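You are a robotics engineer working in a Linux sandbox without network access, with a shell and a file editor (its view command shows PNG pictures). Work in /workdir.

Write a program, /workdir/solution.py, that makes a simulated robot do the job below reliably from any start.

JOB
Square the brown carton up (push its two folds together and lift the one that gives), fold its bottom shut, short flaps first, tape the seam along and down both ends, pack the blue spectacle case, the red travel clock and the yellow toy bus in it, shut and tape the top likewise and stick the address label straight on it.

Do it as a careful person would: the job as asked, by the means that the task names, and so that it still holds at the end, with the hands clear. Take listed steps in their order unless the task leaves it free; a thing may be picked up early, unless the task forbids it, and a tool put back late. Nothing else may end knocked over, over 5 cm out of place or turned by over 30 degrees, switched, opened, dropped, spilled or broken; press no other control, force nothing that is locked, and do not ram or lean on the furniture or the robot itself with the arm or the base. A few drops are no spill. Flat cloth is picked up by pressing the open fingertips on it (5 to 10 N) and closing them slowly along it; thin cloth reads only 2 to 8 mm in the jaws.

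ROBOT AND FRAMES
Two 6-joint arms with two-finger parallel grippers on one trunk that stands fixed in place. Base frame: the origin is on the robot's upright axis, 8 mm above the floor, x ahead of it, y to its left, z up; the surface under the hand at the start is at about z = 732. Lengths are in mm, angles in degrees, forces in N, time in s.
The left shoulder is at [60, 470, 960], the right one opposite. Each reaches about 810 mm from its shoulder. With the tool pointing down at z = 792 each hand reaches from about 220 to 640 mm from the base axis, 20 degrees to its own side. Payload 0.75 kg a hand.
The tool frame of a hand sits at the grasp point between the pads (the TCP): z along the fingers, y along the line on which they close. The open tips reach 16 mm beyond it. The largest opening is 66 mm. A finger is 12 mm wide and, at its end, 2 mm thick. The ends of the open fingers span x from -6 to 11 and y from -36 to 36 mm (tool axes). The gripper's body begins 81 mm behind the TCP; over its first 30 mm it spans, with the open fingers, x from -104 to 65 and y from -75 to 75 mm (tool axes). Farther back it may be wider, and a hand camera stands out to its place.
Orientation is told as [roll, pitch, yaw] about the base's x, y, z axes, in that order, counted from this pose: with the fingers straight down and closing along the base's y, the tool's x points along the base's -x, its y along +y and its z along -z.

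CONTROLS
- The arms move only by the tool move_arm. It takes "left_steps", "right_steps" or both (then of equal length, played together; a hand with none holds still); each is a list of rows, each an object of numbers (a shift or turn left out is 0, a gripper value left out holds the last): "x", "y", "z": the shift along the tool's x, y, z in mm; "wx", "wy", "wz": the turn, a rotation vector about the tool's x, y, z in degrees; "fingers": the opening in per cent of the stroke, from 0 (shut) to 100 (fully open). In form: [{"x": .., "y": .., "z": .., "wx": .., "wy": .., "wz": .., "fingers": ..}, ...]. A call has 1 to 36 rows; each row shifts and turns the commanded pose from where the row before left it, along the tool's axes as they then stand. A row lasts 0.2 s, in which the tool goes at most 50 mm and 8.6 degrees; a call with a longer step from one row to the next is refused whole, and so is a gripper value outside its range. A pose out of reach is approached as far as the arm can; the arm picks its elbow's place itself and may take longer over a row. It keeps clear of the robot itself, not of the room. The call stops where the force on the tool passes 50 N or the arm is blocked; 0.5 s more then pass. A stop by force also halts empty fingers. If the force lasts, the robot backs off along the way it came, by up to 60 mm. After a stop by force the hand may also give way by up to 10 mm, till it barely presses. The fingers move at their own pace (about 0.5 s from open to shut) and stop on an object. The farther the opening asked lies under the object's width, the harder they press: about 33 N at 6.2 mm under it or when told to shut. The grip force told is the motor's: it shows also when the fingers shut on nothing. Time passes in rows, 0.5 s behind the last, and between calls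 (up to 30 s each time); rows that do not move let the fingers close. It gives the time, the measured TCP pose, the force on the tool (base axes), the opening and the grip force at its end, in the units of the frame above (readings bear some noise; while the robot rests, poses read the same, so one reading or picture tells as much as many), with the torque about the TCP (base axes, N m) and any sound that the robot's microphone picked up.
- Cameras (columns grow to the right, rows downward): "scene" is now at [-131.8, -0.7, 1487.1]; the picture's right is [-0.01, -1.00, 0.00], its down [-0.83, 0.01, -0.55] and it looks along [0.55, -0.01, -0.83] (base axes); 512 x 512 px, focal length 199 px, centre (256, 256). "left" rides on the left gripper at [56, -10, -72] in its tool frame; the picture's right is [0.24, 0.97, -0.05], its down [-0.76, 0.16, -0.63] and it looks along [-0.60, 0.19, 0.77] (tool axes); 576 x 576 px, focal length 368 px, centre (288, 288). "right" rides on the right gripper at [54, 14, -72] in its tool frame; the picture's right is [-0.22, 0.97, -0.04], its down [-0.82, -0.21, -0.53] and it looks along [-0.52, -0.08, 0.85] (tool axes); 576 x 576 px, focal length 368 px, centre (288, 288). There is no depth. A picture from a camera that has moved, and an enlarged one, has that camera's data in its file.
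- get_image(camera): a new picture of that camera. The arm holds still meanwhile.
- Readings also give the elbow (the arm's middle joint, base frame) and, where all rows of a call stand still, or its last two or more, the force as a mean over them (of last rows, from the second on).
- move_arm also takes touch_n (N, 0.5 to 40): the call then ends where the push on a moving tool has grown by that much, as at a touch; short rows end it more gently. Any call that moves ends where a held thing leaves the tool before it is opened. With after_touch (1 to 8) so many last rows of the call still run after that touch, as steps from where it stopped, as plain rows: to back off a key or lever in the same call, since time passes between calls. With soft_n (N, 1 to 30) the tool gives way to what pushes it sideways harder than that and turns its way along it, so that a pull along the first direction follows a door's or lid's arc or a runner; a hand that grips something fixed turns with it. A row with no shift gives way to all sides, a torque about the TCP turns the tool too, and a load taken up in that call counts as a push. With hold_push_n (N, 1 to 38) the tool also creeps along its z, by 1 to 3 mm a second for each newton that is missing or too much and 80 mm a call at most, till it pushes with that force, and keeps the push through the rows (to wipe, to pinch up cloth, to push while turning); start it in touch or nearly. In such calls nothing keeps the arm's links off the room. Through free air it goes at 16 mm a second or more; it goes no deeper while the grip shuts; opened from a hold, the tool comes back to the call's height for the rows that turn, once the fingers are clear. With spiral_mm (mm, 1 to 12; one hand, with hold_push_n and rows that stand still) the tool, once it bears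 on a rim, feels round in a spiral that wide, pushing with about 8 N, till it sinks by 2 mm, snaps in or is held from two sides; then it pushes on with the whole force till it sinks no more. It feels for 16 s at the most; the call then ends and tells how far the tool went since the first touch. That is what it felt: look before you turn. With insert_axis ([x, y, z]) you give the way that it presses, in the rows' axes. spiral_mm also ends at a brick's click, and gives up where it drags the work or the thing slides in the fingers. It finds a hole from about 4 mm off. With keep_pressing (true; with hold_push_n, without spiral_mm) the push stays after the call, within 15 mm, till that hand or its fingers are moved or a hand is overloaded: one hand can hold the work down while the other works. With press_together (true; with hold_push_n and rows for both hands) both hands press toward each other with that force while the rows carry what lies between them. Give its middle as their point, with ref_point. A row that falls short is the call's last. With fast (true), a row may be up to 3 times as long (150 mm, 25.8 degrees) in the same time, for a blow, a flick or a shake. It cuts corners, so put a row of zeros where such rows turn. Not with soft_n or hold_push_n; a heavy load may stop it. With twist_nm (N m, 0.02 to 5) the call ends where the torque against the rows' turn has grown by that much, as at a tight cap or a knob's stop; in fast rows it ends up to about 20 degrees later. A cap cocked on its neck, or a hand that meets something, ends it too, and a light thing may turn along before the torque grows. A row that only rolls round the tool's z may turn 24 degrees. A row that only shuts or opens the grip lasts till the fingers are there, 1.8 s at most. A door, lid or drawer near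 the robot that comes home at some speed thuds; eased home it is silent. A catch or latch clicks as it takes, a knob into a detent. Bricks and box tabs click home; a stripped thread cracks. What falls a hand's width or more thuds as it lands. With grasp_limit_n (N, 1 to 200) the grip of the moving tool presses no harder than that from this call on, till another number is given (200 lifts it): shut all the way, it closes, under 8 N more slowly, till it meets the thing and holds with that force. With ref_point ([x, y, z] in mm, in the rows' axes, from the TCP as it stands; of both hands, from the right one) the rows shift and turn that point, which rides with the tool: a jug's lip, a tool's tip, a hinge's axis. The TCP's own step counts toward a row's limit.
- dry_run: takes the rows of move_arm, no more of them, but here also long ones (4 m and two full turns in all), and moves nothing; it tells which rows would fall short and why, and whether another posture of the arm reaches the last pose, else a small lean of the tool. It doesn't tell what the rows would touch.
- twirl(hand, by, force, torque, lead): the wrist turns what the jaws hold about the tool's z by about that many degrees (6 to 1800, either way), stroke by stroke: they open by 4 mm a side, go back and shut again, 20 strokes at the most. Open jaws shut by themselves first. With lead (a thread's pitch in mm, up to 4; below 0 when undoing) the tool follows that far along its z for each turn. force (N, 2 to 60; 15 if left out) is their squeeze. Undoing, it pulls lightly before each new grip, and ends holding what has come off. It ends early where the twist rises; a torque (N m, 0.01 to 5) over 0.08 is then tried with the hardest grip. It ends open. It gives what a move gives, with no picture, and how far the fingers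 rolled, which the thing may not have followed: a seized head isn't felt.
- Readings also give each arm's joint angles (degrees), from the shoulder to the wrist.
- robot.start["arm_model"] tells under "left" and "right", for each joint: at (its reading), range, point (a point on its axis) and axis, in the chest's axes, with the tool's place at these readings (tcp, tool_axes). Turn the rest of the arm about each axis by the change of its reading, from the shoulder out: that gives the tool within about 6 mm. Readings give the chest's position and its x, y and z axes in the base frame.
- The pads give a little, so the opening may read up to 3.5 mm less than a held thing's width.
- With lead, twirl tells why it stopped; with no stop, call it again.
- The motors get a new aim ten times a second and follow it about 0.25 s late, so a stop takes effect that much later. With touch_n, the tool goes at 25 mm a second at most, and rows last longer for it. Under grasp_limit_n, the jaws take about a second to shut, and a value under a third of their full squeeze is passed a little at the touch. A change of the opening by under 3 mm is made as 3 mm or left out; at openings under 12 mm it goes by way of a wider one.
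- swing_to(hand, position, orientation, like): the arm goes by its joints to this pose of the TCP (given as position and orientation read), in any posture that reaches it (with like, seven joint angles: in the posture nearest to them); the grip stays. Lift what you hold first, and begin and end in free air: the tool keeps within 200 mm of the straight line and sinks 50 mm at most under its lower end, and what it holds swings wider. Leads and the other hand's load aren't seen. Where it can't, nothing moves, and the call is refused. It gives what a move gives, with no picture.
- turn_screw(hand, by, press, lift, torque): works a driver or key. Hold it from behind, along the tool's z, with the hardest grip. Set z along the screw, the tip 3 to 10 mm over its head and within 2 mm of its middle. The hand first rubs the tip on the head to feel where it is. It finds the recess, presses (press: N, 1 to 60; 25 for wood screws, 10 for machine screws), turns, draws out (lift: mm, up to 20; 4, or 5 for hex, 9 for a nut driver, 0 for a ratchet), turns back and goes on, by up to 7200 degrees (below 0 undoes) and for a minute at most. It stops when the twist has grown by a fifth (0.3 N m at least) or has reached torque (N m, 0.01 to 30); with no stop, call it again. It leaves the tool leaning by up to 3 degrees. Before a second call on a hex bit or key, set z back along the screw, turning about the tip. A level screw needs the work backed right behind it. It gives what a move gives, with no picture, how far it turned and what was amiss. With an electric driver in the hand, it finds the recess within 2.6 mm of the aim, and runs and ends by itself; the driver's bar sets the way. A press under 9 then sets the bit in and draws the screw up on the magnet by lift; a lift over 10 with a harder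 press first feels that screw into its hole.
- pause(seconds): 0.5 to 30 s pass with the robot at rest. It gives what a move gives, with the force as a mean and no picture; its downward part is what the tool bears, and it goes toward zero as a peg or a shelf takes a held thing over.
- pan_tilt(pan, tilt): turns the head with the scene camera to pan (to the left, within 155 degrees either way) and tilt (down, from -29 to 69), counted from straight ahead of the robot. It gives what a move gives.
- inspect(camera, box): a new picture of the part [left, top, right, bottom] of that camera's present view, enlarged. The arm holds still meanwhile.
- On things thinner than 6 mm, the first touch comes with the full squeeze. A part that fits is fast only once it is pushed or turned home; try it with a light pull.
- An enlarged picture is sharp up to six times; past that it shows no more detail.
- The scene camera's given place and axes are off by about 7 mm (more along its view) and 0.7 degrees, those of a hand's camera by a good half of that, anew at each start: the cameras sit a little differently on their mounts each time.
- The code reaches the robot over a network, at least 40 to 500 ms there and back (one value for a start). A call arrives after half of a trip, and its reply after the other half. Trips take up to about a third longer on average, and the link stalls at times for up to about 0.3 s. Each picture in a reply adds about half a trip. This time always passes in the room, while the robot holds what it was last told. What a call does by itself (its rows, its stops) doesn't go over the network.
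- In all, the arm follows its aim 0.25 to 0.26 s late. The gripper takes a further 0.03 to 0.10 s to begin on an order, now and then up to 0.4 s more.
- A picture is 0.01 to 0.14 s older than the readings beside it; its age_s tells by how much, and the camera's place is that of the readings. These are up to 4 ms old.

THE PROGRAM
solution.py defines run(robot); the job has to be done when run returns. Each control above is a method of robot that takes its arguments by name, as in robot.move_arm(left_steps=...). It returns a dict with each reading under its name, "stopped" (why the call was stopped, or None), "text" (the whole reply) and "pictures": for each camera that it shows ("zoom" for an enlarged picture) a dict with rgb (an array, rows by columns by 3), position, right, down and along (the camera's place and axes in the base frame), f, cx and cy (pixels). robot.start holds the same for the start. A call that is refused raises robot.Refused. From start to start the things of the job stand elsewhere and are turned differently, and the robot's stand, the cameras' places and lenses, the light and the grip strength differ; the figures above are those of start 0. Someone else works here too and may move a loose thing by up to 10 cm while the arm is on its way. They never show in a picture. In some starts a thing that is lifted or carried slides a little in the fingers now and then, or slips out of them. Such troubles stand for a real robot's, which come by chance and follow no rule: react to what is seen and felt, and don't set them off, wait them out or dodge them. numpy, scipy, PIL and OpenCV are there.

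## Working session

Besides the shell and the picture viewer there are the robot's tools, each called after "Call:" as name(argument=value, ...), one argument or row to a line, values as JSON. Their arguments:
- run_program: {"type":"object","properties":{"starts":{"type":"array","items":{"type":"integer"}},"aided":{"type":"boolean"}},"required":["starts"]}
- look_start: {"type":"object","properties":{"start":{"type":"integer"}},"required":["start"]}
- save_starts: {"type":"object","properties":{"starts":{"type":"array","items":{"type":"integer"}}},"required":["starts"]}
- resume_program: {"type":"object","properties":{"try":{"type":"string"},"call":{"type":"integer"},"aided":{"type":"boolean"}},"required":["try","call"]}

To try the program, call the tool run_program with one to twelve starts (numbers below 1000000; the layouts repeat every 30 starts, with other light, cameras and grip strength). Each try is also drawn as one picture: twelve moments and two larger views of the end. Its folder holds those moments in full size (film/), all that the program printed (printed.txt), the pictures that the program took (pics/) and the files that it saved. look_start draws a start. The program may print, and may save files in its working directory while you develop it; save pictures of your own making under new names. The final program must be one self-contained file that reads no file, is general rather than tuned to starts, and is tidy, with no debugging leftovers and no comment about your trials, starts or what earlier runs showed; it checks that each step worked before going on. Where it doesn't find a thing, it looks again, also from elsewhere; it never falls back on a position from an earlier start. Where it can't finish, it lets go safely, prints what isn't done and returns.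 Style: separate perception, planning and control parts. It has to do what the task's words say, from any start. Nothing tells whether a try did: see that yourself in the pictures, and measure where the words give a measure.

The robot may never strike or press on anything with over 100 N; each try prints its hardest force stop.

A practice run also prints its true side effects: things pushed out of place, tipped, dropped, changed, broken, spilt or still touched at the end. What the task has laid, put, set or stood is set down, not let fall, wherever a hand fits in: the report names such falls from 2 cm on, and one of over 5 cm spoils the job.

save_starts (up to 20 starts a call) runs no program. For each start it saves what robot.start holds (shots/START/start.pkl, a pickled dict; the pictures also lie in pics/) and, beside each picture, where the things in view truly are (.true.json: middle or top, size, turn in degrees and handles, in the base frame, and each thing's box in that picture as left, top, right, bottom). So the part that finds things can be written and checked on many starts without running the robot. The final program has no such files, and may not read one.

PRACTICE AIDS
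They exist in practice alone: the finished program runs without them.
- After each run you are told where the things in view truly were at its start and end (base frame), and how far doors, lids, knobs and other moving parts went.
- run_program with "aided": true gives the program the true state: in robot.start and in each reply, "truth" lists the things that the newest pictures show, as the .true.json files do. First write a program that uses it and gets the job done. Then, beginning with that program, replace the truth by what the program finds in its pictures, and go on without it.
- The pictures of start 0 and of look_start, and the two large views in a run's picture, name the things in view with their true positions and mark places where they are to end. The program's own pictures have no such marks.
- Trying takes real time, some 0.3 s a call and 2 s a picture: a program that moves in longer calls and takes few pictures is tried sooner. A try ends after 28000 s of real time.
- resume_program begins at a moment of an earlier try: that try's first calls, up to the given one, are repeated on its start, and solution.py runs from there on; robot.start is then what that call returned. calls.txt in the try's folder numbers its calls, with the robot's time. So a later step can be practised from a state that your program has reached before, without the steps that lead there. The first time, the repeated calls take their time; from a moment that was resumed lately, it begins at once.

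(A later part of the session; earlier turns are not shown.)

```bash
cd /workdir && cat dev/plot.py | head -40; cat dev/upd.py; python3 - <<'E'
import pickle,numpy as np
DB=pickle.load(open('/workdir/dev/db.pkl','rb'))
for s in (1,6,20,8,24,9,15,21,18,22,27,26): print(s,{k:np.round(v[:3]).astype(int).tolist() for k,v in DB[s].items() if k in('LEAFLET','TABLE','GUN','carton')})
E
```

```text
from lib import *
def plot(sc,extra=(),label='',k=2.6,hands=()):
    im=np.full((int(750/k),int(1250/k),3),255,np.uint8); px=lambda P:np.round(np.stack([(500-P[...,1])/k,(830-P[...,0])/k],-1)).astype(np.int32)
    def hull(P,c): cv2.polylines(im,[cv2.convexHull(px(P))],True,c,1,cv2.LINE_AA)
    hull(sc.things[TABLE].solids()[0],(150,150,150))
    for b in sc.fixtures(): hull(b.corners(),(0,0,0))
    for kk,c in ((GUN,(255,0,0)),(CASE,(0,0,255)),(BUS,(200,160,0)),(CLOCK,(255,0,0)),(LABEL,(0,150,150))):
        if kk in sc.things:
            for s in sc.things[kk].solids(): hull(s,c)
    hull(sc.carton.box.corners(),(150,80,0))
    for e in extra: hull(e,(0,170,0))
    for h in SIDES: cv2.circle(im,tuple(px(Kinematics(h).shoulder)),int(590/k),(200,200,255),1)
    cv2.putText(im,label,(3,16),0,0.55,(0,0,0),1); return im
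"""update db.pkl from real get_ready checkpoints"""
from cp import *
DB=pickle.load(open('db.pkl','rb'))
for f in sorted(glob.glob('/workdir/runs/*/cp_get_ready.pkl')):
    run=f.split('/')[-2]; st=int(run.split('start')[1])%30
    if DB[st].get('real') or int(run[:3])<50: continue
    sc=load_job(run,'get_ready').scene; d=DB[st]; d['real']=run; d['z']=sc.table
    for n in [n for n in d if n.isupper()]:
        t=sc.things[getattr(lib,n)]; d[n]=[*t.pose.p[:2],t.pose.yaw,t.stretch[0],t.stretch[2]]
    d['carton']=[*sc.carton.base.p[:2],sc.carton.base.yaw]
pickle.dump(DB,open('db.pkl','wb')); print('real',[s for s in DB if DB[s].get('real')])
1 {'LEAFLET': [638, -337, -2], 'TABLE': [504, -53, 8], 'GUN': [262, -686, 19], 'carton': [298, -182, -58]}
6 {'LEAFLET': [801, -245, 2], 'TABLE': [659, -179, 2], 'GUN': [391, -407, -30], 'carton': [429, 33, -77]}
20 {'LEAFLET': [828, -126, 2], 'TABLE': [685, -174, 1], 'GUN': [524, -413, -57], 'carton': [431, -74, -72]}
8 {'LEAFLET': [746, -372, -12], 'TABLE': [624, -273, -12], 'GUN': [363, -547, -49], 'carton': [440, -46, -91]}
24 {'LEAFLET': [790, -250, -5], 'TABLE': [633, -265, -8], 'GUN': [301, -577, 14], 'carton': [515, -111, -122]}
9 {'LEAFLET': [635, -503, -18], 'TABLE': [533, -340, -13], 'GUN': [323, -853, 78], 'carton': [321, -185, -81]}
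15 {'LEAFLET': [617, -496, -12], 'TABLE': [508, -410, -12], 'GUN': [286, -946, 66], 'carton': [313, -322, -111]}
21 {'LEAFLET': [523, -484, -13], 'TABLE': [587, -45, 0], 'GUN': [129, -597, -6], 'carton': [377, -111, -102]}
18 {'LEAFLET': [638, -340, -15], 'TABLE': [581, -87, 0], 'GUN': [225, -539, -31], 'carton': [406, -126, -96]}
22 {'LEAFLET': [684, -146, 3], 'TABLE': [533, -97, 6], 'GUN': [366, -570, 56], 'carton': [457, 67, -98]}
27 {'LEAFLET': [598, -315, -19], 'TABLE': [625, -391, 3], 'GUN': [238, -682, 48], 'carton': [380, -76, -86]}
26 {'LEAFLET': [635, -180, 7], 'TABLE': [490, -164, 1], 'GUN': [336, -591, 49], 'carton': [249, -23, -81]}
```

```bash
cd /workdir && cat > tmp/ed.py <<'E'
import sys; sys.path.insert(0,'/workdir/dev')
from sub import *
sub('p_','''    def press_folds(self, grips, carton, corners, force, down=0.0, step=10):
        """Lead the folds through some shapes of the carton while pushing them together."""''','''    def press_folds(self, grips, carton, corners, force, down=0.0, step=10):
        """Lead the folds through some shapes of the carton while pushing them together.

        Till the carton is half open, the left fingertips also bear on the table."""''')
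sub('p_',"8 * UP * (grips.get('left') is not BACKSTOP)","8 * UP * (corner < HALF_OPEN)")
sub('p_',"        self.press_folds(backed, carton, [HALF_OPEN], 7)\n","        self.press_folds({'left': BACKSTOP._replace(lean=grips['left'].lean), **right}, carton, [HALF_OPEN], 7)\n")
E
python3 tmp/ed.py; cd dev; OMP_NUM_THREADS=1 python3 sim.py square_up 0,4,16,17,22,23,25,28,29 | cut -c1-200; cd ..; python3 build.py get_ready:stand_up
```

```text
0 0s sim37 [375, -93, -93]   
4 2s sim77 [320, 6, -90]   
16 1s sim50 [440, -84, -90]   
17 1s sim64 [371, -67, -99]   
22 1s sim52 [355, 36, -102]   
23 2s sim81 [431, -83, -100]   
25 1s sim76 [371, -113, -100]   
28 1s sim51 [440, -54, -102]   
29 1s sim52 [409, -23, -92]   
```

Call:
run_program(
  starts=[1,6,8,9,15,18,20,21,22,24,26,27],
  aided=true,
)

```text
start 1: the program ran to its end; ended at 314 s after 151 calls; force stops 3, the hardest at 72 N; side effects: none; picture: runs/069_start1/film.png
truly, at the start (base frame, mm): brown carton middle [354.0, -271.0, 740.0], turned -58.0 degrees; blue spectacle case middle [379.0, 180.0, 756.0], turned -50.0 degrees; brown carton inside top [316.0, -294.0, 812.0], turned -58.0 degrees; red travel clock middle [481.0, 92.0, 751.0], turned -58.0 degrees; yellow toy bus middle [360.0, -28.0, 757.0], turned -12.0 degrees; address label middle [475.0, -39.0, 814.0], turned -88.0 degrees; brown carton front bottom flap middle [281.0, -317.0, 740.0], turned to 0.0 degrees (shut 90.0, open 0.0); brown carton left bottom flap middle [265.0, -285.0, 747.0], turned to 0.0 degrees (shut 90.0, open 0.0); brown carton left wall middle [335.0, -241.0, 747.0], turned to 2.0 degrees (shut 90.0, open 0.0); brown carton back bottom flap middle [355.0, -435.0, 749.0], turned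 to 0.0 degrees (shut 90.0, open 0.0); label feeder middle [501.0, -38.0, 776.0], turned -88.0 degrees; brown carton back wall middle [428.0, -389.0, 749.0], turned to 178.0 degrees (shut 90.0, open 0.0); brown carton left top flap middle [405.0, -197.0, 747.0], turned to 0.0 degrees (shut 90.0, open 0.0); brown carton front top flap middle [427.0, -225.0, 740.0], turned to 0.0 degrees (shut 90.0, open 0.0); brown carton back top flap middle [501.0, -344.0, 749.0], turned to 0.0 degrees (shut 90.0, open 0.0); red tape gun middle [395.0, -605.0, 767.0], turned 20.0 degrees
truly, at the end (base frame, mm): brown carton middle [371.0, -285.0, 740.0], turned -70.0 degrees; blue spectacle case middle [379.0, 180.0, 756.0], turned -50.0 degrees; brown carton inside top [330.0, -300.0, 812.0], turned -70.0 degrees; red travel clock middle [481.0, 92.0, 751.0], turned -58.0 degrees; yellow toy bus middle [360.0, -28.0, 757.0], turned -12.0 degrees; address label middle [475.0, -39.0, 814.0], turned -88.0 degrees; brown carton back bottom flap middle [299.0, -339.0, 882.0], turned to 0.0 degrees (shut 90.0, open 0.0); brown carton back wall middle [380.0, -309.0, 882.0], turned to 100.7 degrees (shut 90.0, open 0.0); brown carton right bottom flap middle [335.0, -426.0, 810.0], turned to -0.0 degrees (shut 90.0, open 0.0); brown carton left bottom flap middle [262.0, -225.0, 811.0], turned to 0.0 degrees (shut 90.0, open 0.0); brown carton front bottom flap middle [290.0, -315.0, 740.0], turned to 0.4 degrees (shut 90.0, open 0.0); brown carton right wall middle [413.0, -397.0, 811.0], turned to 79.3 degrees (shut 90.0, open 0.0); brown carton left wall middle [339.0, -197.0, 811.0], turned to 79.3 degrees (shut 90.0, open 0.0); brown carton back top flap middle [461.0, -279.0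, 882.0], turned to -1.3 degrees (shut 90.0, open 0.0); brown carton right top flap middle [490.0, -369.0, 810.0], turned to -0.0 degrees (shut 90.0, open 0.0); brown carton left top flap middle [417.0, -169.0, 811.0], turned to 1.3 degrees (shut 90.0, open 0.0)
truly, parts that move: brown carton front bottom flap turns from 90 (shut) to 0 (open) degrees: 0 at the start, 0 to 0.4 on the way, 0.4 at the end; brown carton left bottom flap turns from 90 (shut) to 0 (open) degrees: 0 at the start, 0 to 0 on the way, 0 at the end; brown carton left wall turns from 90 (shut) to 0 (open) degrees: 2 at the start, 2 to 135 on the way, 79.3 at the end; brown carton back bottom flap turns from 90 (shut) to 0 (open) degrees: 0 at the start, 0 to 0 on the way, 0 at the end; brown carton back wall turns from 90 (shut) to 0 (open) degrees: 178 at the start, 45 to 178 on the way, 100.7 at the end; brown carton left top flap turns from 90 (shut) to 0 (open) degrees: 0 at the start, 0 to 4.6 on the way, 1.3 at the end; brown carton front top flap turns from 90 (shut) to 0 (open) degrees: 0 at the start, 0 to 0.8 on the way, 0.8 at the end; brown carton back top flap turns from 90 (shut) to 0 (open) degrees: 0 at the start, -1.5 to 0 on the way, -1.3 at the end
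Once more, since the carton does not stay square.
Once more, since the carton does not stay square.
Once more, since the carton does not stay square.
FAILED stand_up #151 Trouble('the right hand does not get to its place')

start 6: the program ran to its end; ended at 384 s after 168 calls; force stops 0; side effects: none; picture: runs/069_start6/film.png
truly, at the start (base frame, mm): brown carton middle [453.0, -69.0, 736.0], turned -77.0 degrees; blue spectacle case middle [570.0, 219.0, 751.0], turned 59.0 degrees; brown carton inside top [409.0, -79.0, 807.0], turned -77.0 degrees; red travel clock middle [398.0, 332.0, 747.0], turned -32.0 degrees; yellow toy bus middle [454.0, 198.0, 753.0], turned -152.0 degrees; address label middle [596.0, 51.0, 809.0], turned -87.0 degrees; brown carton left bottom flap middle [364.0, -53.0, 742.0], turned to 0.0 degrees (shut 90.0, open 0.0); brown carton front bottom flap middle [368.0, -88.0, 736.0], turned to 0.0 degrees (shut 90.0, open 0.0); brown carton left wall middle [445.0, -35.0, 742.0], turned to 2.0 degrees (shut 90.0, open 0.0); brown carton back bottom flap middle [399.0, -225.0, 744.0], turned to 0.0 degrees (shut 90.0, open 0.0); brown carton back wall middle [483.0, -206.0, 744.0], turned to 178.0 degrees (shut 90.0, open 0.0); brown carton left top flap middle [525.0, -17.0, 742.0], turned to 0.0 degrees (shut 90.0, open 0.0); brown carton front top flap middle [537.0, -50.0, 736.0], turned to 0.0 degrees (shut 90.0, open 0.0); brown carton back top flap middle [568.0, -187.0, 744.0], turned to 0.0 degrees (shut 90.0, open 0.0); label feeder middle [622.0, 53.0, 771.0], turned -87.0 degrees
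truly, at the end (base frame, mm): brown carton middle [443.0, -140.0, 736.0], turned -67.0 degrees; blue spectacle case middle [570.0, 219.0, 751.0], turned 59.0 degrees; brown carton inside top [402.0, -157.0, 807.0], turned -67.0 degrees; red travel clock middle [398.0, 332.0, 747.0], turned -32.0 degrees; yellow toy bus middle [454.0, 198.0, 753.0], turned -152.0 degrees; address label middle [596.0, 51.0, 809.0], turned -87.0 degrees; brown carton left wall middle [430.0, -108.0, 742.0], turned to 2.0 degrees (shut 90.0, open 0.0); red tape gun middle [534.0, -480.0, 763.0], turned -31.0 degrees; brown carton back wall middle [497.0, -269.0, 744.0], turned to 178.0 degrees (shut 90.0, open 0.0); brown carton left top flap middle [506.0, -76.0, 742.0], turned to 0.1 degrees (shut 90.0, open 0.0); brown carton left bottom flap middle [353.0, -139.0, 742.0], turned to 0.1 degrees (shut 90.0, open 0.0); brown carton back bottom flap middle [418.0, -302.0, 744.0], turned to 0.0 degrees (shut 90.0, open 0.0); brown carton back top flap middle [577.0, -236.0, 744.0], turned to 0.0 degrees (shut 90.0, open 0.0); brown carton front top flap middle [523.0, -107.0, 736.0], turned to 0.0 degrees (shut 90.0, open 0.0); brown carton front bottom flap middle [363.0, -173.0, 736.0], turned to 0.0 degrees (shut 90.0, open 0.0); label feeder middle [622.0, 53.0, 771.0], turned -87.0 degrees
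truly, parts that move: brown carton left bottom flap turns from 90 (shut) to 0 (open) degrees: 0 at the start, 0 to 0.1 on the way, 0.1 at the end; brown carton front bottom flap turns from 90 (shut) to 0 (open) degrees: 0 at the start, 0 to 0 on the way, 0 at the end; brown carton left wall turns from 90 (shut) to 0 (open) degrees: 2 at the start, 2 to 2 on the way, 2 at the end; brown carton back bottom flap turns from 90 (shut) to 0 (open) degrees: 0 at the start, 0 to 0 on the way, 0 at the end; brown carton back wall turns from 90 (shut) to 0 (open) degrees: 178 at the start, 178 to 178 on the way, 178 at the end; brown carton left top flap turns from 90 (shut) to 0 (open) degrees: 0 at the start, 0 to 0.1 on the way, 0.1 at the end; brown carton front top flap turns from 90 (shut) to 0 (open) degrees: 0 at the start, 0 to 0 on the way, 0 at the end; brown carton back top flap turns from 90 (shut) to 0 (open) degrees: 0 at the start, 0 to 0 on the way, 0 at the end
Once more, since the carton does not stay square.
Once more, since the folds do not give.
Once more, since the folds do not give.
Once more, since the folds do not give.
Once more, since the carton does not stay square.
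Once more, since the folds do not give.
Once more, since the folds do not give.
FAILED square_up #168 Trouble('the folds do not give')

start 8: the program ran to its end; ended at 436 s after 205 calls; force stops 0; side effects: none; picture: runs/069_start8/film.png
truly, at the start (base frame, mm): blue spectacle case middle [570.0, 256.0, 751.0], turned 130.0 degrees; brown carton inside top [393.0, -150.0, 807.0], turned -91.0 degrees; red travel clock middle [433.0, 32.0, 746.0], turned 152.0 degrees; yellow toy bus middle [473.0, 128.0, 752.0], turned 114.0 degrees; address label middle [580.0, 30.0, 808.0], turned -97.0 degrees; brown carton left bottom flap middle [356.0, -114.0, 741.0], turned to 0.0 degrees (shut 90.0, open 0.0); brown carton front bottom flap middle [351.0, -149.0, 735.0], turned to 0.0 degrees (shut 90.0, open 0.0); brown carton left wall middle [438.0, -116.0, 741.0], turned to 2.0 degrees (shut 90.0, open 0.0); brown carton back bottom flap middle [348.0, -289.0, 744.0], turned to 0.0 degrees (shut 90.0, open 0.0); brown carton back wall middle [434.0, -291.0, 744.0], turned to 178.0 degrees (shut 90.0, open 0.0); brown carton left top flap middle [520.0, -118.0, 741.0], turned to 0.0 degrees (shut 90.0, open 0.0); brown carton front top flap middle [523.0, -153.0, 735.0], turned to 0.0 degrees (shut 90.0, open 0.0); brown carton back top flap middle [520.0, -293.0, 744.0], turned to 0.0 degrees (shut 90.0, open 0.0); label feeder middle [606.0, 27.0, 771.0], turned -97.0 degrees
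truly, at the end (base frame, mm): brown carton middle [405.0, -232.0, 735.0], turned -76.0 degrees; blue spectacle case middle [570.0, 256.0, 751.0], turned 130.0 degrees; brown carton inside top [362.0, -242.0, 807.0], turned -76.0 degrees; red travel clock middle [433.0, 32.0, 746.0], turned 152.0 degrees; yellow toy bus middle [473.0, 128.0, 752.0], turned 114.0 degrees; address label middle [580.0, 30.0, 808.0], turned -97.0 degrees; brown carton back wall middle [438.0, -368.0, 744.0], turned to 178.0 degrees (shut 90.0, open 0.0); brown carton back bottom flap middle [355.0, -388.0, 744.0], turned to 0.0 degrees (shut 90.0, open 0.0); brown carton back top flap middle [522.0, -347.0, 744.0], turned to 0.0 degrees (shut 90.0, open 0.0); brown carton left wall middle [397.0, -198.0, 741.0], turned to 2.0 degrees (shut 90.0, open 0.0); brown carton left top flap middle [477.0, -178.0, 741.0], turned to 0.0 degrees (shut 90.0, open 0.0); brown carton left bottom flap middle [317.0, -217.0, 741.0], turned to 0.0 degrees (shut 90.0, open 0.0); brown carton front bottom flap middle [322.0, -252.0, 735.0], turned to 0.0 degrees (shut 90.0, open 0.0); brown carton front top flap middle [489.0, -212.0, 735.0], turned to 0.0 degrees (shut 90.0, open 0.0); label feeder middle [606.0, 27.0, 771.0], turned -97.0 degrees; parcel leaflet middle [745.0, -334.0, 866.0], turned -88.0 degrees
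truly, parts that move: brown carton left bottom flap turns from 90 (shut) to 0 (open) degrees: 0 at the start, 0 to 0 on the way, 0 at the end; brown carton front bottom flap turns from 90 (shut) to 0 (open) degrees: 0 at the start, 0 to 0 on the way, 0 at the end; brown carton left wall turns from 90 (shut) to 0 (open) degrees: 2 at the start, 2 to 2 on the way, 2 at the end; brown carton back bottom flap turns from 90 (shut) to 0 (open) degrees: 0 at the start, 0 to 0 on the way, 0 at the end; brown carton back wall turns from 90 (shut) to 0 (open) degrees: 178 at the start, 178 to 178 on the way, 178 at the end; brown carton left top flap turns from 90 (shut) to 0 (open) degrees: 0 at the start, 0 to 0 on the way, 0 at the end; brown carton front top flap turns from 90 (shut) to 0 (open) degrees: 0 at the start, 0 to 0 on the way, 0 at the end; brown carton back top flap turns from 90 (shut) to 0 (open) degrees: 0 at the start, 0 to 0 on the way, 0 at the end
Once more, since the carton does not stay square.
Once more, since the carton does not stay square.
Once more, since the carton does not stay square.
Once more, since the carton does not stay square.
Once more, since the carton does not stay square.
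Once more, since the carton does not stay square.
Once more, since the carton does not stay square.
FAILED square_up #205 Trouble('the carton does not stay square')

start 9: the program ran to its end; ended at 455 s after 206 calls; force stops 0; side effects: none; picture: runs/069_start9/film.png
truly, at the start (base frame, mm): blue spectacle case middle [614.0, 78.0, 766.0], turned -123.0 degrees; brown carton inside top [293.0, -297.0, 821.0], turned -81.0 degrees; red travel clock middle [352.0, -25.0, 761.0], turned -89.0 degrees; yellow toy bus middle [421.0, -69.0, 768.0], turned -115.0 degrees; address label middle [549.0, -136.0, 823.0], turned -74.0 degrees; brown carton back wall middle [360.0, -427.0, 758.0], turned to 178.0 degrees (shut 90.0, open 0.0); brown carton back top flap middle [445.0, -413.0, 758.0], turned to 0.0 degrees (shut 90.0, open 0.0); brown carton front top flap middle [423.0, -275.0, 749.0], turned to 0.0 degrees (shut 90.0, open 0.0); brown carton left wall middle [332.0, -255.0, 756.0], turned to 2.0 degrees (shut 90.0, open 0.0); brown carton left top flap middle [413.0, -241.0, 756.0], turned to 0.0 degrees (shut 90.0, open 0.0); brown carton back bottom flap middle [275.0, -442.0, 758.0], turned to 0.0 degrees (shut 90.0, open 0.0); brown carton front bottom flap middle [252.0, -303.0, 749.0], turned to 0.0 degrees (shut 90.0, open 0.0); brown carton left bottom flap middle [250.0, -268.0, 756.0], turned to 0.0 degrees (shut 90.0, open 0.0); label feeder middle [574.0, -129.0, 785.0], turned -74.0 degrees; parcel leaflet middle [696.0, -523.0, 880.0], turned -108.0 degrees; red tape gun middle [309.0, -702.0, 777.0], turned 48.0 degrees
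truly, at the end (base frame, mm): brown carton middle [325.0, -248.0, 749.0], turned -81.0 degrees; blue spectacle case middle [614.0, 78.0, 766.0], turned -123.0 degrees; brown carton inside top [281.0, -255.0, 821.0], turned -81.0 degrees; red travel clock middle [352.0, -25.0, 761.0], turned -89.0 degrees; yellow toy bus middle [421.0, -65.0, 768.0], turned -116.0 degrees; address label middle [549.0, -136.0, 823.0], turned -74.0 degrees; brown carton back bottom flap middle [261.0, -400.0, 758.0], turned to 0.0 degrees (shut 90.0, open 0.0); brown carton back wall middle [347.0, -386.0, 758.0], turned to 178.0 degrees (shut 90.0, open 0.0); brown carton left wall middle [319.0, -214.0, 756.0], turned to 2.0 degrees (shut 90.0, open 0.0); brown carton left top flap middle [401.0, -201.0, 756.0], turned to 0.0 degrees (shut 90.0, open 0.0); brown carton back top flap middle [432.0, -373.0, 758.0], turned to 0.0 degrees (shut 90.0, open 0.0); brown carton left bottom flap middle [238.0, -226.0, 756.0], turned to 0.0 degrees (shut 90.0, open 0.0); brown carton front bottom flap middle [240.0, -262.0, 749.0], turned to 0.0 degrees (shut 90.0, open 0.0); brown carton front top flap middle [410.0, -235.0, 749.0], turned to 0.0 degrees (shut 90.0, open 0.0); label feeder middle [574.0, -129.0, 785.0], turned -74.0 degrees; red tape gun middle [309.0, -702.0, 777.0], turned 48.0 degrees
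truly, parts that move: brown carton back wall turns from 90 (shut) to 0 (open) degrees: 178 at the start, 178 to 178 on the way, 178 at the end; brown carton back top flap turns from 90 (shut) to 0 (open) degrees: 0 at the start, 0 to 0 on the way, 0 at the end; brown carton front top flap turns from 90 (shut) to 0 (open) degrees: 0 at the start, 0 to 0 on the way, 0 at the end; brown carton left wall turns from 90 (shut) to 0 (open) degrees: 2 at the start, 2 to 2 on the way, 2 at the end; brown carton left top flap turns from 90 (shut) to 0 (open) degrees: 0 at the start, 0 to 0 on the way, 0 at the end; brown carton back bottom flap turns from 90 (shut) to 0 (open) degrees: 0 at the start, 0 to 0 on the way, 0 at the end; brown carton front bottom flap turns from 90 (shut) to 0 (open) degrees: 0 at the start, 0 to 0 on the way, 0 at the end; brown carton left bottom flap turns from 90 (shut) to 0 (open) degrees: 0 at the start, 0 to 0 on the way, 0 at the end
Once more, since the carton does not stay square.
Once more, since the carton does not stay square.
Once more, since the carton does not stay square.
Once more, since the carton does not stay square.
Once more, since the carton does not stay square.
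Once more, since the carton does not stay square.
Once more, since the carton does not stay square.
FAILED square_up #206 Trouble('the carton does not stay square')

start 15: the program ran to its end; ended at 174 s after 98 calls; force stops 0; side effects: none; picture: runs/069_start15/film.png
truly, at the start (base frame, mm): blue spectacle case middle [322.0, -76.0, 764.0], turned -120.0 degrees; brown carton inside top [233.0, -404.0, 820.0], turned -111.0 degrees; red travel clock middle [584.0, 41.0, 761.0], turned -32.0 degrees; yellow toy bus middle [463.0, -9.0, 766.0], turned 85.0 degrees; address label middle [534.0, -173.0, 822.0], turned -110.0 degrees; brown carton left top flap middle [364.0, -416.0, 755.0], turned to 0.0 degrees (shut 90.0, open 0.0); brown carton front top flap middle [356.0, -451.0, 748.0], turned to 0.0 degrees (shut 90.0, open 0.0); brown carton left wall middle [287.0, -387.0, 755.0], turned to 2.0 degrees (shut 90.0, open 0.0); brown carton left bottom flap middle [210.0, -358.0, 755.0], turned to 0.0 degrees (shut 90.0, open 0.0); brown carton back top flap middle [306.0, -581.0, 757.0], turned to 0.0 degrees (shut 90.0, open 0.0); brown carton back wall middle [225.0, -551.0, 757.0], turned to 178.0 degrees (shut 90.0, open 0.0); parcel leaflet middle [680.0, -509.0, 879.0], turned -102.0 degrees; label feeder middle [559.0, -182.0, 784.0], turned -110.0 degrees; red tape gun middle [280.0, -753.0, 776.0], turned -47.0 degrees
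truly, at the end (base frame, mm): brown carton middle [276.0, -420.0, 748.0], turned -111.0 degrees; blue spectacle case middle [322.0, -76.0, 764.0], turned -120.0 degrees; brown carton inside top [234.0, -404.0, 820.0], turned -111.0 degrees; red travel clock middle [584.0, 41.0, 761.0], turned -32.0 degrees; yellow toy bus middle [463.0, -9.0, 766.0], turned 85.0 degrees; address label middle [534.0, -173.0, 822.0], turned -110.0 degrees; brown carton back wall middle [226.0, -551.0, 757.0], turned to 178.0 degrees (shut 90.0, open 0.0); brown carton back top flap middle [307.0, -581.0, 757.0], turned to 0.5 degrees (shut 90.0, open 0.0); brown carton front top flap middle [357.0, -450.0, 749.0], turned to 0.1 degrees (shut 90.0, open 0.0); brown carton left wall middle [288.0, -387.0, 755.0], turned to 2.0 degrees (shut 90.0, open 0.0); brown carton left top flap middle [366.0, -416.0, 755.0], turned to 0.0 degrees (shut 90.0, open 0.0); brown carton left bottom flap middle [211.0, -358.0, 755.0], turned to 0.0 degrees (shut 90.0, open 0.0); red tape gun middle [280.0, -753.0, 776.0], turned -47.0 degrees
truly, parts that move: brown carton left top flap turns from 90 (shut) to 0 (open) degrees: 0 at the start, 0 to 0 on the way, 0 at the end; brown carton front top flap turns from 90 (shut) to 0 (open) degrees: 0 at the start, 0 to 0.1 on the way, 0.1 at the end; brown carton left wall turns from 90 (shut) to 0 (open) degrees: 2 at the start, 2 to 2 on the way, 2 at the end; brown carton left bottom flap turns from 90 (shut) to 0 (open) degrees: 0 at the start, 0 to 0 on the way, 0 at the end; brown carton back top flap turns from 90 (shut) to 0 (open) degrees: 0 at the start, 0 to 0.6 on the way, 0.5 at the end; brown carton back wall turns from 90 (shut) to 0 (open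) degrees: 178 at the start, 178 to 178 on the way, 178 at the end
FAILED get_ready #98 Trouble('the carton is nowhere to be seen')

start 18: the program ran to its end; ended at 515 s after 207 calls; force stops 0; side effects: none; picture: runs/069_start18/film.png
truly, at the start (base frame, mm): brown carton middle [395.0, -230.0, 745.0], turned -96.0 degrees; blue spectacle case middle [391.0, 228.0, 761.0], turned 56.0 degrees; brown carton inside top [351.0, -225.0, 817.0], turned -96.0 degrees; red travel clock middle [580.0, 145.0, 757.0], turned -39.0 degrees; yellow toy bus middle [367.0, 90.0, 763.0], turned 152.0 degrees; address label middle [501.0, -50.0, 819.0], turned -60.0 degrees; brown carton back wall middle [381.0, -369.0, 754.0], turned to 178.0 degrees (shut 90.0, open 0.0); brown carton back top flap middle [467.0, -378.0, 754.0], turned to 0.0 degrees (shut 90.0, open 0.0); brown carton front top flap middle [481.0, -239.0, 745.0], turned to 0.0 degrees (shut 90.0, open 0.0); brown carton left wall middle [399.0, -195.0, 752.0], turned to 2.0 degrees (shut 90.0, open 0.0); brown carton left top flap middle [481.0, -203.0, 752.0], turned to 0.0 degrees (shut 90.0, open 0.0); brown carton back bottom flap middle [295.0, -360.0, 754.0], turned to 0.0 degrees (shut 90.0, open 0.0); brown carton front bottom flap middle [310.0, -221.0, 745.0], turned to 0.0 degrees (shut 90.0, open 0.0); brown carton left bottom flap middle [317.0, -186.0, 752.0], turned to 0.0 degrees (shut 90.0, open 0.0); label feeder middle [523.0, -37.0, 781.0], turned -60.0 degrees; parcel leaflet middle [700.0, -357.0, 876.0], turned -105.0 degrees
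truly, at the end (base frame, mm): brown carton middle [333.0, -238.0, 745.0], turned -80.0 degrees; blue spectacle case middle [391.0, 228.0, 761.0], turned 56.0 degrees; brown carton inside top [289.0, -246.0, 817.0], turned -80.0 degrees; red travel clock middle [580.0, 145.0, 757.0], turned -39.0 degrees; yellow toy bus middle [367.0, 90.0, 763.0], turned 152.0 degrees; address label middle [501.0, -50.0, 819.0], turned -60.0 degrees; brown carton back wall middle [357.0, -376.0, 754.0], turned to 178.0 degrees (shut 90.0, open 0.0); brown carton left wall middle [327.0, -204.0, 752.0], turned to 2.0 degrees (shut 90.0, open 0.0); brown carton back bottom flap middle [272.0, -391.0, 754.0], turned to 0.0 degrees (shut 90.0, open 0.0); brown carton back top flap middle [442.0, -361.0, 754.0], turned to 0.0 degrees (shut 90.0, open 0.0); brown carton left top flap middle [408.0, -190.0, 752.0], turned to 0.0 degrees (shut 90.0, open 0.0); brown carton left bottom flap middle [246.0, -218.0, 752.0], turned to 0.0 degrees (shut 90.0, open 0.0); label feeder middle [523.0, -37.0, 781.0], turned -60.0 degrees; brown carton front top flap middle [418.0, -224.0, 745.0], turned to 0.0 degrees (shut 90.0, open 0.0); brown carton front bottom flap middle [248.0, -253.0, 745.0], turned to 0.0 degrees (shut 90.0, open 0.0); red tape gun middle [355.0, -598.0, 773.0], turned -30.0 degrees
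truly, parts that move: brown carton back wall turns from 90 (shut) to 0 (open) degrees: 178 at the start, 178 to 178 on the way, 178 at the end; brown carton back top flap turns from 90 (shut) to 0 (open) degrees: 0 at the start, 0 to 0 on the way, 0 at the end; brown carton front top flap turns from 90 (shut) to 0 (open) degrees: 0 at the start, 0 to 0 on the way, 0 at the end; brown carton left wall turns from 90 (shut) to 0 (open) degrees: 2 at the start, 2 to 2 on the way, 2 at the end; brown carton left top flap turns from 90 (shut) to 0 (open) degrees: 0 at the start, 0 to 0 on the way, 0 at the end; brown carton back bottom flap turns from 90 (shut) to 0 (open) degrees: 0 at the start, 0 to 0 on the way, 0 at the end; brown carton front bottom flap turns from 90 (shut) to 0 (open) degrees: 0 at the start, 0 to 0 on the way, 0 at the end; brown carton left bottom flap turns from 90 (shut) to 0 (open) degrees: 0 at the start, 0 to 0 on the way, 0 at the end
Once more, since the carton does not stay square.
Once more, since the carton does not stay square.
Once more, since the carton does not stay square.
Once more, since the carton does not stay square.
Once more, since the carton does not stay square.
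Once more, since the carton does not stay square.
Once more, since the carton does not stay square.
FAILED square_up #207 Trouble('the carton does not stay square')

start 20: the program ran to its end; ended at 452 s after 203 calls; force stops 0; side effects: none; picture: runs/069_start20/film.png
truly, at the start (base frame, mm): brown carton middle [463.0, -174.0, 749.0], turned -72.0 degrees; blue spectacle case middle [442.0, 22.0, 764.0], turned -80.0 degrees; brown carton inside top [421.0, -188.0, 821.0], turned -72.0 degrees; red travel clock middle [424.0, 174.0, 759.0], turned -30.0 degrees; yellow toy bus middle [630.0, 321.0, 766.0], turned -26.0 degrees; address label middle [596.0, 77.0, 822.0], turned -83.0 degrees; brown carton left bottom flap middle [374.0, -167.0, 755.0], turned to 0.0 degrees (shut 90.0, open 0.0); brown carton front bottom flap middle [381.0, -201.0, 749.0], turned to 0.0 degrees (shut 90.0, open 0.0); brown carton left wall middle [452.0, -141.0, 755.0], turned to 2.0 degrees (shut 90.0, open 0.0); label feeder middle [621.0, 81.0, 784.0], turned -83.0 degrees; brown carton left top flap middle [530.0, -115.0, 755.0], turned to 0.0 degrees (shut 90.0, open 0.0); brown carton back bottom flap middle [425.0, -334.0, 757.0], turned to 0.0 degrees (shut 90.0, open 0.0); brown carton front top flap middle [545.0, -147.0, 749.0], turned to 0.0 degrees (shut 90.0, open 0.0); brown carton back wall middle [507.0, -307.0, 757.0], turned to 178.0 degrees (shut 90.0, open 0.0); brown carton back top flap middle [589.0, -280.0, 757.0], turned to 0.0 degrees (shut 90.0, open 0.0)
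truly, at the end (base frame, mm): brown carton middle [402.0, -208.0, 749.0], turned -75.0 degrees; blue spectacle case middle [530.0, 52.0, 764.0], turned -76.0 degrees; brown carton inside top [359.0, -220.0, 821.0], turned -75.0 degrees; red travel clock middle [424.0, 174.0, 759.0], turned -30.0 degrees; yellow toy bus middle [630.0, 321.0, 766.0], turned -26.0 degrees; address label middle [596.0, 77.0, 822.0], turned -83.0 degrees; brown carton back wall middle [438.0, -343.0, 757.0], turned to 178.0 degrees (shut 90.0, open 0.0); brown carton back bottom flap middle [355.0, -365.0, 757.0], turned to 0.0 degrees (shut 90.0, open 0.0); brown carton back top flap middle [522.0, -321.0, 757.0], turned to 0.0 degrees (shut 90.0, open 0.0); brown carton left wall middle [393.0, -174.0, 755.0], turned to 2.0 degrees (shut 90.0, open 0.0); brown carton left top flap middle [473.0, -153.0, 755.0], turned to 0.0 degrees (shut 90.0, open 0.0); brown carton front bottom flap middle [319.0, -230.0, 749.0], turned to 0.0 degrees (shut 90.0, open 0.0); brown carton front top flap middle [486.0, -186.0, 749.0], turned to 0.0 degrees (shut 90.0, open 0.0); brown carton left bottom flap middle [314.0, -195.0, 755.0], turned to 0.0 degrees (shut 90.0, open 0.0); label feeder middle [621.0, 81.0, 784.0], turned -83.0 degrees; red tape gun middle [600.0, -536.0, 776.0], turned -57.0 degrees
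truly, parts that move: brown carton left bottom flap turns from 90 (shut) to 0 (open) degrees: 0 at the start, 0 to 0 on the way, 0 at the end; brown carton front bottom flap turns from 90 (shut) to 0 (open) degrees: 0 at the start, 0 to 0 on the way, 0 at the end; brown carton left wall turns from 90 (shut) to 0 (open) degrees: 2 at the start, 2 to 2 on the way, 2 at the end; brown carton left top flap turns from 90 (shut) to 0 (open) degrees: 0 at the start, 0 to 0 on the way, 0 at the end; brown carton back bottom flap turns from 90 (shut) to 0 (open) degrees: 0 at the start, 0 to 0 on the way, 0 at the end; brown carton front top flap turns from 90 (shut) to 0 (open) degrees: 0 at the start, 0 to 0 on the way, 0 at the end; brown carton back wall turns from 90 (shut) to 0 (open) degrees: 178 at the start, 178 to 178 on the way, 178 at the end; brown carton back top flap turns from 90 (shut) to 0 (open) degrees: 0 at the start, 0 to 0 on the way, 0 at the end
Once more, since the carton does not stay square.
Once more, since the carton does not stay square.
Once more, since the carton does not stay square.
Once more, since the carton does not stay square.
Once more, since the carton does not stay square.
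Once more, since the carton does not stay square.
Once more, since the carton does not stay square.
FAILED square_up #203 Trouble('the carton does not stay square')

start 21: the program ran to its end; ended at 643 s after 268 calls; force stops 0; side effects: none; picture: runs/069_start21/film.png
truly, at the start (base frame, mm): brown carton middle [355.0, -214.0, 750.0], turned -102.0 degrees; blue spectacle case middle [334.0, 212.0, 767.0], turned 177.0 degrees; brown carton inside top [311.0, -204.0, 821.0], turned -102.0 degrees; red travel clock middle [407.0, 109.0, 762.0], turned 96.0 degrees; yellow toy bus middle [313.0, -32.0, 770.0], turned -117.0 degrees; address label middle [508.0, -74.0, 823.0], turned -108.0 degrees; label feeder middle [533.0, -81.0, 785.0], turned -108.0 degrees; brown carton back top flap middle [409.0, -369.0, 759.0], turned to 0.0 degrees (shut 90.0, open 0.0); brown carton back wall middle [325.0, -350.0, 759.0], turned to 178.0 degrees (shut 90.0, open 0.0); brown carton left bottom flap middle [282.0, -162.0, 756.0], turned to 0.0 degrees (shut 90.0, open 0.0); brown carton front top flap middle [439.0, -232.0, 750.0], turned to 0.0 degrees (shut 90.0, open 0.0); brown carton left top flap middle [443.0, -197.0, 756.0], turned to 0.0 degrees (shut 90.0, open 0.0); brown carton left wall middle [362.0, -179.0, 756.0], turned to 2.0 degrees (shut 90.0, open 0.0); brown carton back bottom flap middle [241.0, -332.0, 759.0], turned to 0.0 degrees (shut 90.0, open 0.0); brown carton front bottom flap middle [270.0, -195.0, 750.0], turned to 0.0 degrees (shut 90.0, open 0.0); parcel leaflet middle [585.0, -498.0, 881.0], turned -103.0 degrees
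truly, at the end (base frame, mm): brown carton middle [323.0, -199.0, 869.0], turned -44.0 degrees; blue spectacle case middle [334.0, 212.0, 767.0], turned 177.0 degrees; brown carton inside top [372.0, -147.0, 914.0], turned -44.0 degrees; red travel clock middle [407.0, 109.0, 762.0], turned 96.0 degrees; yellow toy bus middle [352.0, 327.0, 770.0], turned -143.0 degrees; address label middle [508.0, -74.0, 823.0], turned -108.0 degrees; red tape gun middle [268.0, -591.0, 777.0], turned 12.0 degrees; brown carton front bottom flap middle [320.0, -202.0, 956.0], turned to -5.8 degrees (shut 90.0, open 0.0); brown carton right bottom flap middle [460.0, -236.0, 952.0], turned to 0.0 degrees (shut 90.0, open 0.0); parcel leaflet middle [585.0, -498.0, 881.0], turned -103.0 degrees; brown carton right wall middle [461.0, -235.0, 869.0], turned to 75.2 degrees (shut 90.0, open 0.0)
truly, parts that move: brown carton back top flap turns from 90 (shut) to 0 (open) degrees: 0 at the start, 0 to 2.1 on the way, 1.8 at the end; brown carton back wall turns from 90 (shut) to 0 (open) degrees: 178 at the start, 45 to 178 on the way, 104.8 at the end; brown carton left bottom flap turns from 90 (shut) to 0 (open) degrees: 0 at the start, 0 to 4.2 on the way, 1.3 at the end; brown carton front top flap turns from 90 (shut) to 0 (open) degrees: 0 at the start, 0 to 0 on the way, 0 at the end; brown carton left top flap turns from 90 (shut) to 0 (open) degrees: 0 at the start, 0 to 0 on the way, 0 at the end; brown carton left wall turns from 90 (shut) to 0 (open) degrees: 2 at the start, 2 to 135 on the way, 75.2 at the end; brown carton back bottom flap turns from 90 (shut) to 0 (open) degrees: 0 at the start, -17.2 to 0.5 on the way, -2.2 at the end; brown carton front bottom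 flap turns from 90 (shut) to 0 (open) degrees: 0 at the start, -5.9 to 0.7 on the way, -5.8 at the end
Once more, since the carton does not stay square.
Once more, since the folds do not give.
Once more, since the folds do not give.
Once more, since the carton does not stay square.
Once more, since the carton does not stay square.
Once more, since the carton does not stay square.
Once more, since the carton does not stay square.

start 22: the program ran to its end; ended at 27 s after 29 calls; force stops 0; side effects: none; picture: runs/069_start22/film.png
truly, at the start (base frame, mm): brown carton middle [442.0, -37.0, 741.0], turned -98.0 degrees; blue spectacle case middle [206.0, 353.0, 757.0], turned 89.0 degrees; brown carton inside top [398.0, -31.0, 813.0], turned -98.0 degrees; red travel clock middle [299.0, 363.0, 752.0], turned 169.0 degrees; yellow toy bus middle [257.0, 120.0, 760.0], turned 8.0 degrees; address label middle [486.0, 161.0, 815.0], turned -65.0 degrees; red tape gun middle [445.0, -460.0, 768.0], turned 57.0 degrees; label feeder middle [510.0, 172.0, 777.0], turned -65.0 degrees; brown carton left bottom flap middle [366.0, 9.0, 747.0], turned to 0.0 degrees (shut 90.0, open 0.0); brown carton right wall middle [418.0, -210.0, 744.0], turned to 2.0 degrees (shut 90.0, open 0.0); brown carton left wall middle [447.0, -2.0, 747.0], turned to 2.0 degrees (shut 90.0, open 0.0); brown carton right top flap middle [500.0, -222.0, 744.0], turned to -0.0 degrees (shut 90.0, open 0.0); brown carton front bottom flap middle [357.0, -25.0, 741.0], turned to 0.0 degrees (shut 90.0, open 0.0); brown carton back wall middle [423.0, -175.0, 750.0], turned to 178.0 degrees (shut 90.0, open 0.0); brown carton back top flap middle [508.0, -187.0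, 750.0], turned to 0.0 degrees (shut 90.0, open 0.0); brown carton back bottom flap middle [337.0, -163.0, 750.0], turned to 0.0 degrees (shut 90.0, open 0.0)
truly, at the end (base frame, mm): brown carton middle [442.0, -37.0, 741.0], turned -98.0 degrees; blue spectacle case middle [206.0, 353.0, 757.0], turned 89.0 degrees; brown carton inside top [398.0, -31.0, 813.0], turned -98.0 degrees; red travel clock middle [299.0, 363.0, 752.0], turned 169.0 degrees; yellow toy bus middle [257.0, 120.0, 760.0], turned 8.0 degrees; address label middle [486.0, 161.0, 815.0], turned -65.0 degrees; red tape gun middle [445.0, -460.0, 768.0], turned 57.0 degrees
truly, parts that move: brown carton left bottom flap turns from 90 (shut) to 0 (open) degrees: 0 at the start, 0 to 0 on the way, 0 at the end; brown carton right wall turns from 90 (shut) to 0 (open) degrees: 2 at the start, 2 to 2 on the way, 2 at the end; brown carton left wall turns from 90 (shut) to 0 (open) degrees: 2 at the start, 2 to 2 on the way, 2 at the end; brown carton right top flap turns from 90 (shut) to 0 (open) degrees: -0 at the start, -0 to -0 on the way, -0 at the end; brown carton front bottom flap turns from 90 (shut) to 0 (open) degrees: 0 at the start, 0 to 0 on the way, 0 at the end; brown carton back wall turns from 90 (shut) to 0 (open) degrees: 178 at the start, 178 to 178 on the way, 178 at the end; brown carton back top flap turns from 90 (shut) to 0 (open) degrees: 0 at the start, 0 to 0 on the way, 0 at the end; brown carton back bottom flap turns from 90 (shut) to 0 (open) degrees: 0 at the start, 0 to 0 on the way, 0 at the end
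FAILED get_ready #29 Trouble('the spectacle case is nowhere to be seen')

start 24: the program ran to its end; ended at 278 s after 133 calls; force stops 0; side effects: none; picture: runs/069_start24/film.png
truly, at the start (base frame, mm): blue spectacle case middle [451.0, 59.0, 762.0], turned -98.0 degrees; brown carton inside top [421.0, -176.0, 818.0], turned -122.0 degrees; red travel clock middle [440.0, 224.0, 757.0], turned 16.0 degrees; yellow toy bus middle [366.0, 2.0, 763.0], turned 84.0 degrees; address label middle [610.0, 69.0, 819.0], turned -129.0 degrees; brown carton front bottom flap middle [385.0, -154.0, 746.0], turned to 0.0 degrees (shut 90.0, open 0.0); brown carton back bottom flap middle [312.0, -273.0, 755.0], turned to 0.0 degrees (shut 90.0, open 0.0); brown carton left bottom flap middle [407.0, -126.0, 752.0], turned to 0.0 degrees (shut 90.0, open 0.0); label feeder middle [630.0, 52.0, 782.0], turned -129.0 degrees; brown carton left wall middle [477.0, -169.0, 752.0], turned to 2.0 degrees (shut 90.0, open 0.0); brown carton back wall middle [385.0, -318.0, 755.0], turned to 178.0 degrees (shut 90.0, open 0.0); brown carton left top flap middle [547.0, -213.0, 752.0], turned to 0.0 degrees (shut 90.0, open 0.0); brown carton front top flap middle [532.0, -245.0, 746.0], turned to 0.0 degrees (shut 90.0, open 0.0); brown carton back top flap middle [459.0, -364.0, 755.0], turned to 0.0 degrees (shut 90.0, open 0.0)
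truly, at the end (base frame, mm): brown carton middle [363.0, -174.0, 866.0], turned -39.0 degrees; blue spectacle case middle [527.0, 252.0, 762.0], turned -67.0 degrees; brown carton inside top [408.0, -118.0, 910.0], turned -39.0 degrees; red travel clock middle [440.0, 224.0, 757.0], turned 16.0 degrees; yellow toy bus middle [425.0, 124.0, 763.0], turned 22.0 degrees; address label middle [610.0, 69.0, 819.0], turned -129.0 degrees; red tape gun middle [432.0, -544.0, 773.0], turned 15.0 degrees; brown carton front bottom flap middle [363.0, -174.0, 952.0], turned to 0.3 degrees (shut 90.0, open 0.0); brown carton right bottom flap middle [505.0, -200.0, 948.0], turned to 0.0 degrees (shut 90.0, open 0.0)
truly, parts that move: brown carton front bottom flap turns from 90 (shut) to 0 (open) degrees: 0 at the start, 0 to 0.3 on the way, 0.3 at the end; brown carton back bottom flap turns from 90 (shut) to 0 (open) degrees: 0 at the start, -16.4 to 0 on the way, -2 at the end; brown carton left bottom flap turns from 90 (shut) to 0 (open) degrees: 0 at the start, 0 to 0 on the way, -0 at the end; brown carton left wall turns from 90 (shut) to 0 (open) degrees: 2 at the start, 2 to 135 on the way, 73.4 at the end; brown carton back wall turns from 90 (shut) to 0 (open) degrees: 178 at the start, 45 to 178 on the way, 106.6 at the end; brown carton left top flap turns from 90 (shut) to 0 (open) degrees: 0 at the start, 0 to 0 on the way, 0 at the end; brown carton front top flap turns from 90 (shut) to 0 (open) degrees: 0 at the start, 0 to 0 on the way, 0 at the end; brown carton back top flap turns from 90 (shut) to 0 (open) degrees: 0 at the start, 0 to 0 on the way, 0 at the end

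start 26: the program ran to its end; ended at 103 s after 64 calls; force stops 0; side effects: none; picture: runs/069_start26/film.png
truly, at the start (base frame, mm): brown carton middle [265.0, -127.0, 733.0], turned -81.0 degrees; blue spectacle case middle [282.0, 84.0, 749.0], turned -99.0 degrees; brown carton inside top [221.0, -133.0, 804.0], turned -81.0 degrees; red travel clock middle [422.0, 226.0, 744.0], turned -112.0 degrees; yellow toy bus middle [293.0, 232.0, 752.0], turned -72.0 degrees; address label middle [414.0, 60.0, 806.0], turned -98.0 degrees; label feeder middle [440.0, 56.0, 768.0], turned -98.0 degrees; brown carton front top flap middle [350.0, -114.0, 733.0], turned to 0.0 degrees (shut 90.0, open 0.0); brown carton left top flap middle [341.0, -80.0, 739.0], turned to 0.0 degrees (shut 90.0, open 0.0); brown carton left wall middle [260.0, -92.0, 739.0], turned to 2.0 degrees (shut 90.0, open 0.0); brown carton back top flap middle [372.0, -252.0, 741.0], turned to 0.0 degrees (shut 90.0, open 0.0); brown carton back wall middle [286.0, -265.0, 741.0], turned to 178.0 degrees (shut 90.0, open 0.0); brown carton back bottom flap middle [201.0, -278.0, 741.0], turned to 0.0 degrees (shut 90.0, open 0.0); red tape gun middle [417.0, -477.0, 760.0], turned 50.0 degrees; parcel leaflet middle [699.0, -172.0, 863.0], turned -83.0 degrees
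truly, at the end (base frame, mm): brown carton middle [265.0, -127.0, 733.0], turned -81.0 degrees; blue spectacle case middle [282.0, 84.0, 749.0], turned -99.0 degrees; brown carton inside top [221.0, -133.0, 804.0], turned -81.0 degrees; red travel clock middle [422.0, 226.0, 744.0], turned -112.0 degrees; yellow toy bus middle [293.0, 232.0, 752.0], turned -72.0 degrees; address label middle [414.0, 60.0, 806.0], turned -98.0 degrees; red tape gun middle [417.0, -477.0, 760.0], turned 50.0 degrees
truly, parts that move: brown carton front top flap turns from 90 (shut) to 0 (open) degrees: 0 at the start, 0 to 0 on the way, 0 at the end; brown carton left top flap turns from 90 (shut) to 0 (open) degrees: 0 at the start, 0 to 0 on the way, 0 at the end; brown carton left wall turns from 90 (shut) to 0 (open) degrees: 2 at the start, 2 to 2 on the way, 2 at the end; brown carton back top flap turns from 90 (shut) to 0 (open) degrees: 0 at the start, 0 to 0 on the way, 0 at the end; brown carton back wall turns from 90 (shut) to 0 (open) degrees: 178 at the start, 178 to 178 on the way, 178 at the end; brown carton back bottom flap turns from 90 (shut) to 0 (open) degrees: 0 at the start, 0 to 0 on the way, 0 at the end; brown carton left bottom flap turns from 90 (shut) to 0 (open) degrees: 0 at the start, 0 to 0 on the way, 0 at the end
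FAILED square_up #64 Trouble('there is no room to work on the table')

start 27: the program ran to its end; ended at 1006 s after 394 calls; force stops 0; side effects: none; picture: runs/069_start27/film.png
truly, at the start (base frame, mm): brown carton middle [387.0, -181.0, 738.0], turned -86.0 degrees; blue spectacle case middle [361.0, 254.0, 756.0], turned -29.0 degrees; brown carton inside top [342.0, -184.0, 810.0], turned -86.0 degrees; red travel clock middle [587.0, 147.0, 750.0], turned 139.0 degrees; yellow toy bus middle [356.0, -12.0, 757.0], turned -134.0 degrees; address label middle [557.0, -7.0, 812.0], turned -92.0 degrees; brown carton left bottom flap middle [302.0, -152.0, 745.0], turned to 0.0 degrees (shut 90.0, open 0.0); brown carton left wall middle [384.0, -146.0, 745.0], turned to 2.0 degrees (shut 90.0, open 0.0); brown carton front bottom flap middle [300.0, -187.0, 738.0], turned to 0.0 degrees (shut 90.0, open 0.0); brown carton left top flap middle [466.0, -140.0, 745.0], turned to 0.0 degrees (shut 90.0, open 0.0); brown carton back bottom flap middle [311.0, -327.0, 747.0], turned to 0.0 degrees (shut 90.0, open 0.0); brown carton front top flap middle [473.0, -175.0, 738.0], turned to 0.0 degrees (shut 90.0, open 0.0); brown carton back wall middle [397.0, -320.0, 747.0], turned to 178.0 degrees (shut 90.0, open 0.0); brown carton back top flap middle [483.0, -314.0, 747.0], turned to 0.0 degrees (shut 90.0, open 0.0); label feeder middle [583.0, -8.0, 774.0], turned -92.0 degrees
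truly, at the end (base frame, mm): brown carton middle [352.0, -167.0, 858.0], turned -40.0 degrees; blue spectacle case middle [361.0, 254.0, 756.0], turned -29.0 degrees; brown carton inside top [398.0, -112.0, 903.0], turned -40.0 degrees; red travel clock middle [587.0, 147.0, 750.0], turned 139.0 degrees; yellow toy bus middle [417.0, 353.0, 757.0], turned -166.0 degrees; address label middle [557.0, -7.0, 812.0], turned -92.0 degrees; red tape gun middle [328.0, -568.0, 766.0], turned 49.0 degrees; brown carton front bottom flap middle [352.0, -167.0, 944.0], turned to 0.4 degrees (shut 90.0, open 0.0); brown carton right bottom flap middle [489.0, -190.0, 941.0], turned to -0.0 degrees (shut 90.0, open 0.0)
truly, parts that move: brown carton left bottom flap turns from 90 (shut) to 0 (open) degrees: 0 at the start, 0 to 0 on the way, 0 at the end; brown carton left wall turns from 90 (shut) to 0 (open) degrees: 2 at the start, 2 to 135 on the way, 78.9 at the end; brown carton front bottom flap turns from 90 (shut) to 0 (open) degrees: 0 at the start, 0 to 0.4 on the way, 0.4 at the end; brown carton left top flap turns from 90 (shut) to 0 (open) degrees: 0 at the start, 0 to 0 on the way, 0 at the end; brown carton back bottom flap turns from 90 (shut) to 0 (open) degrees: 0 at the start, -16.3 to 0.5 on the way, -1.3 at the end; brown carton front top flap turns from 90 (shut) to 0 (open) degrees: 0 at the start, 0 to 0 on the way, 0 at the end; brown carton back wall turns from 90 (shut) to 0 (open) degrees: 178 at the start, 45 to 178 on the way, 101.1 at the end; brown carton back top flap turns from 90 (shut) to 0 (open) degrees: 0 at the start, 0 to 0.1 on the way, 0.1 at the end
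Once more, since the carton does not stay square.
Once more, since the carton does not stay square.
Once more, since the folds do not give.
Once more, since the carton does not stay square.
Once more, since the carton does not stay square.
Once more, since the carton does not stay square.
```

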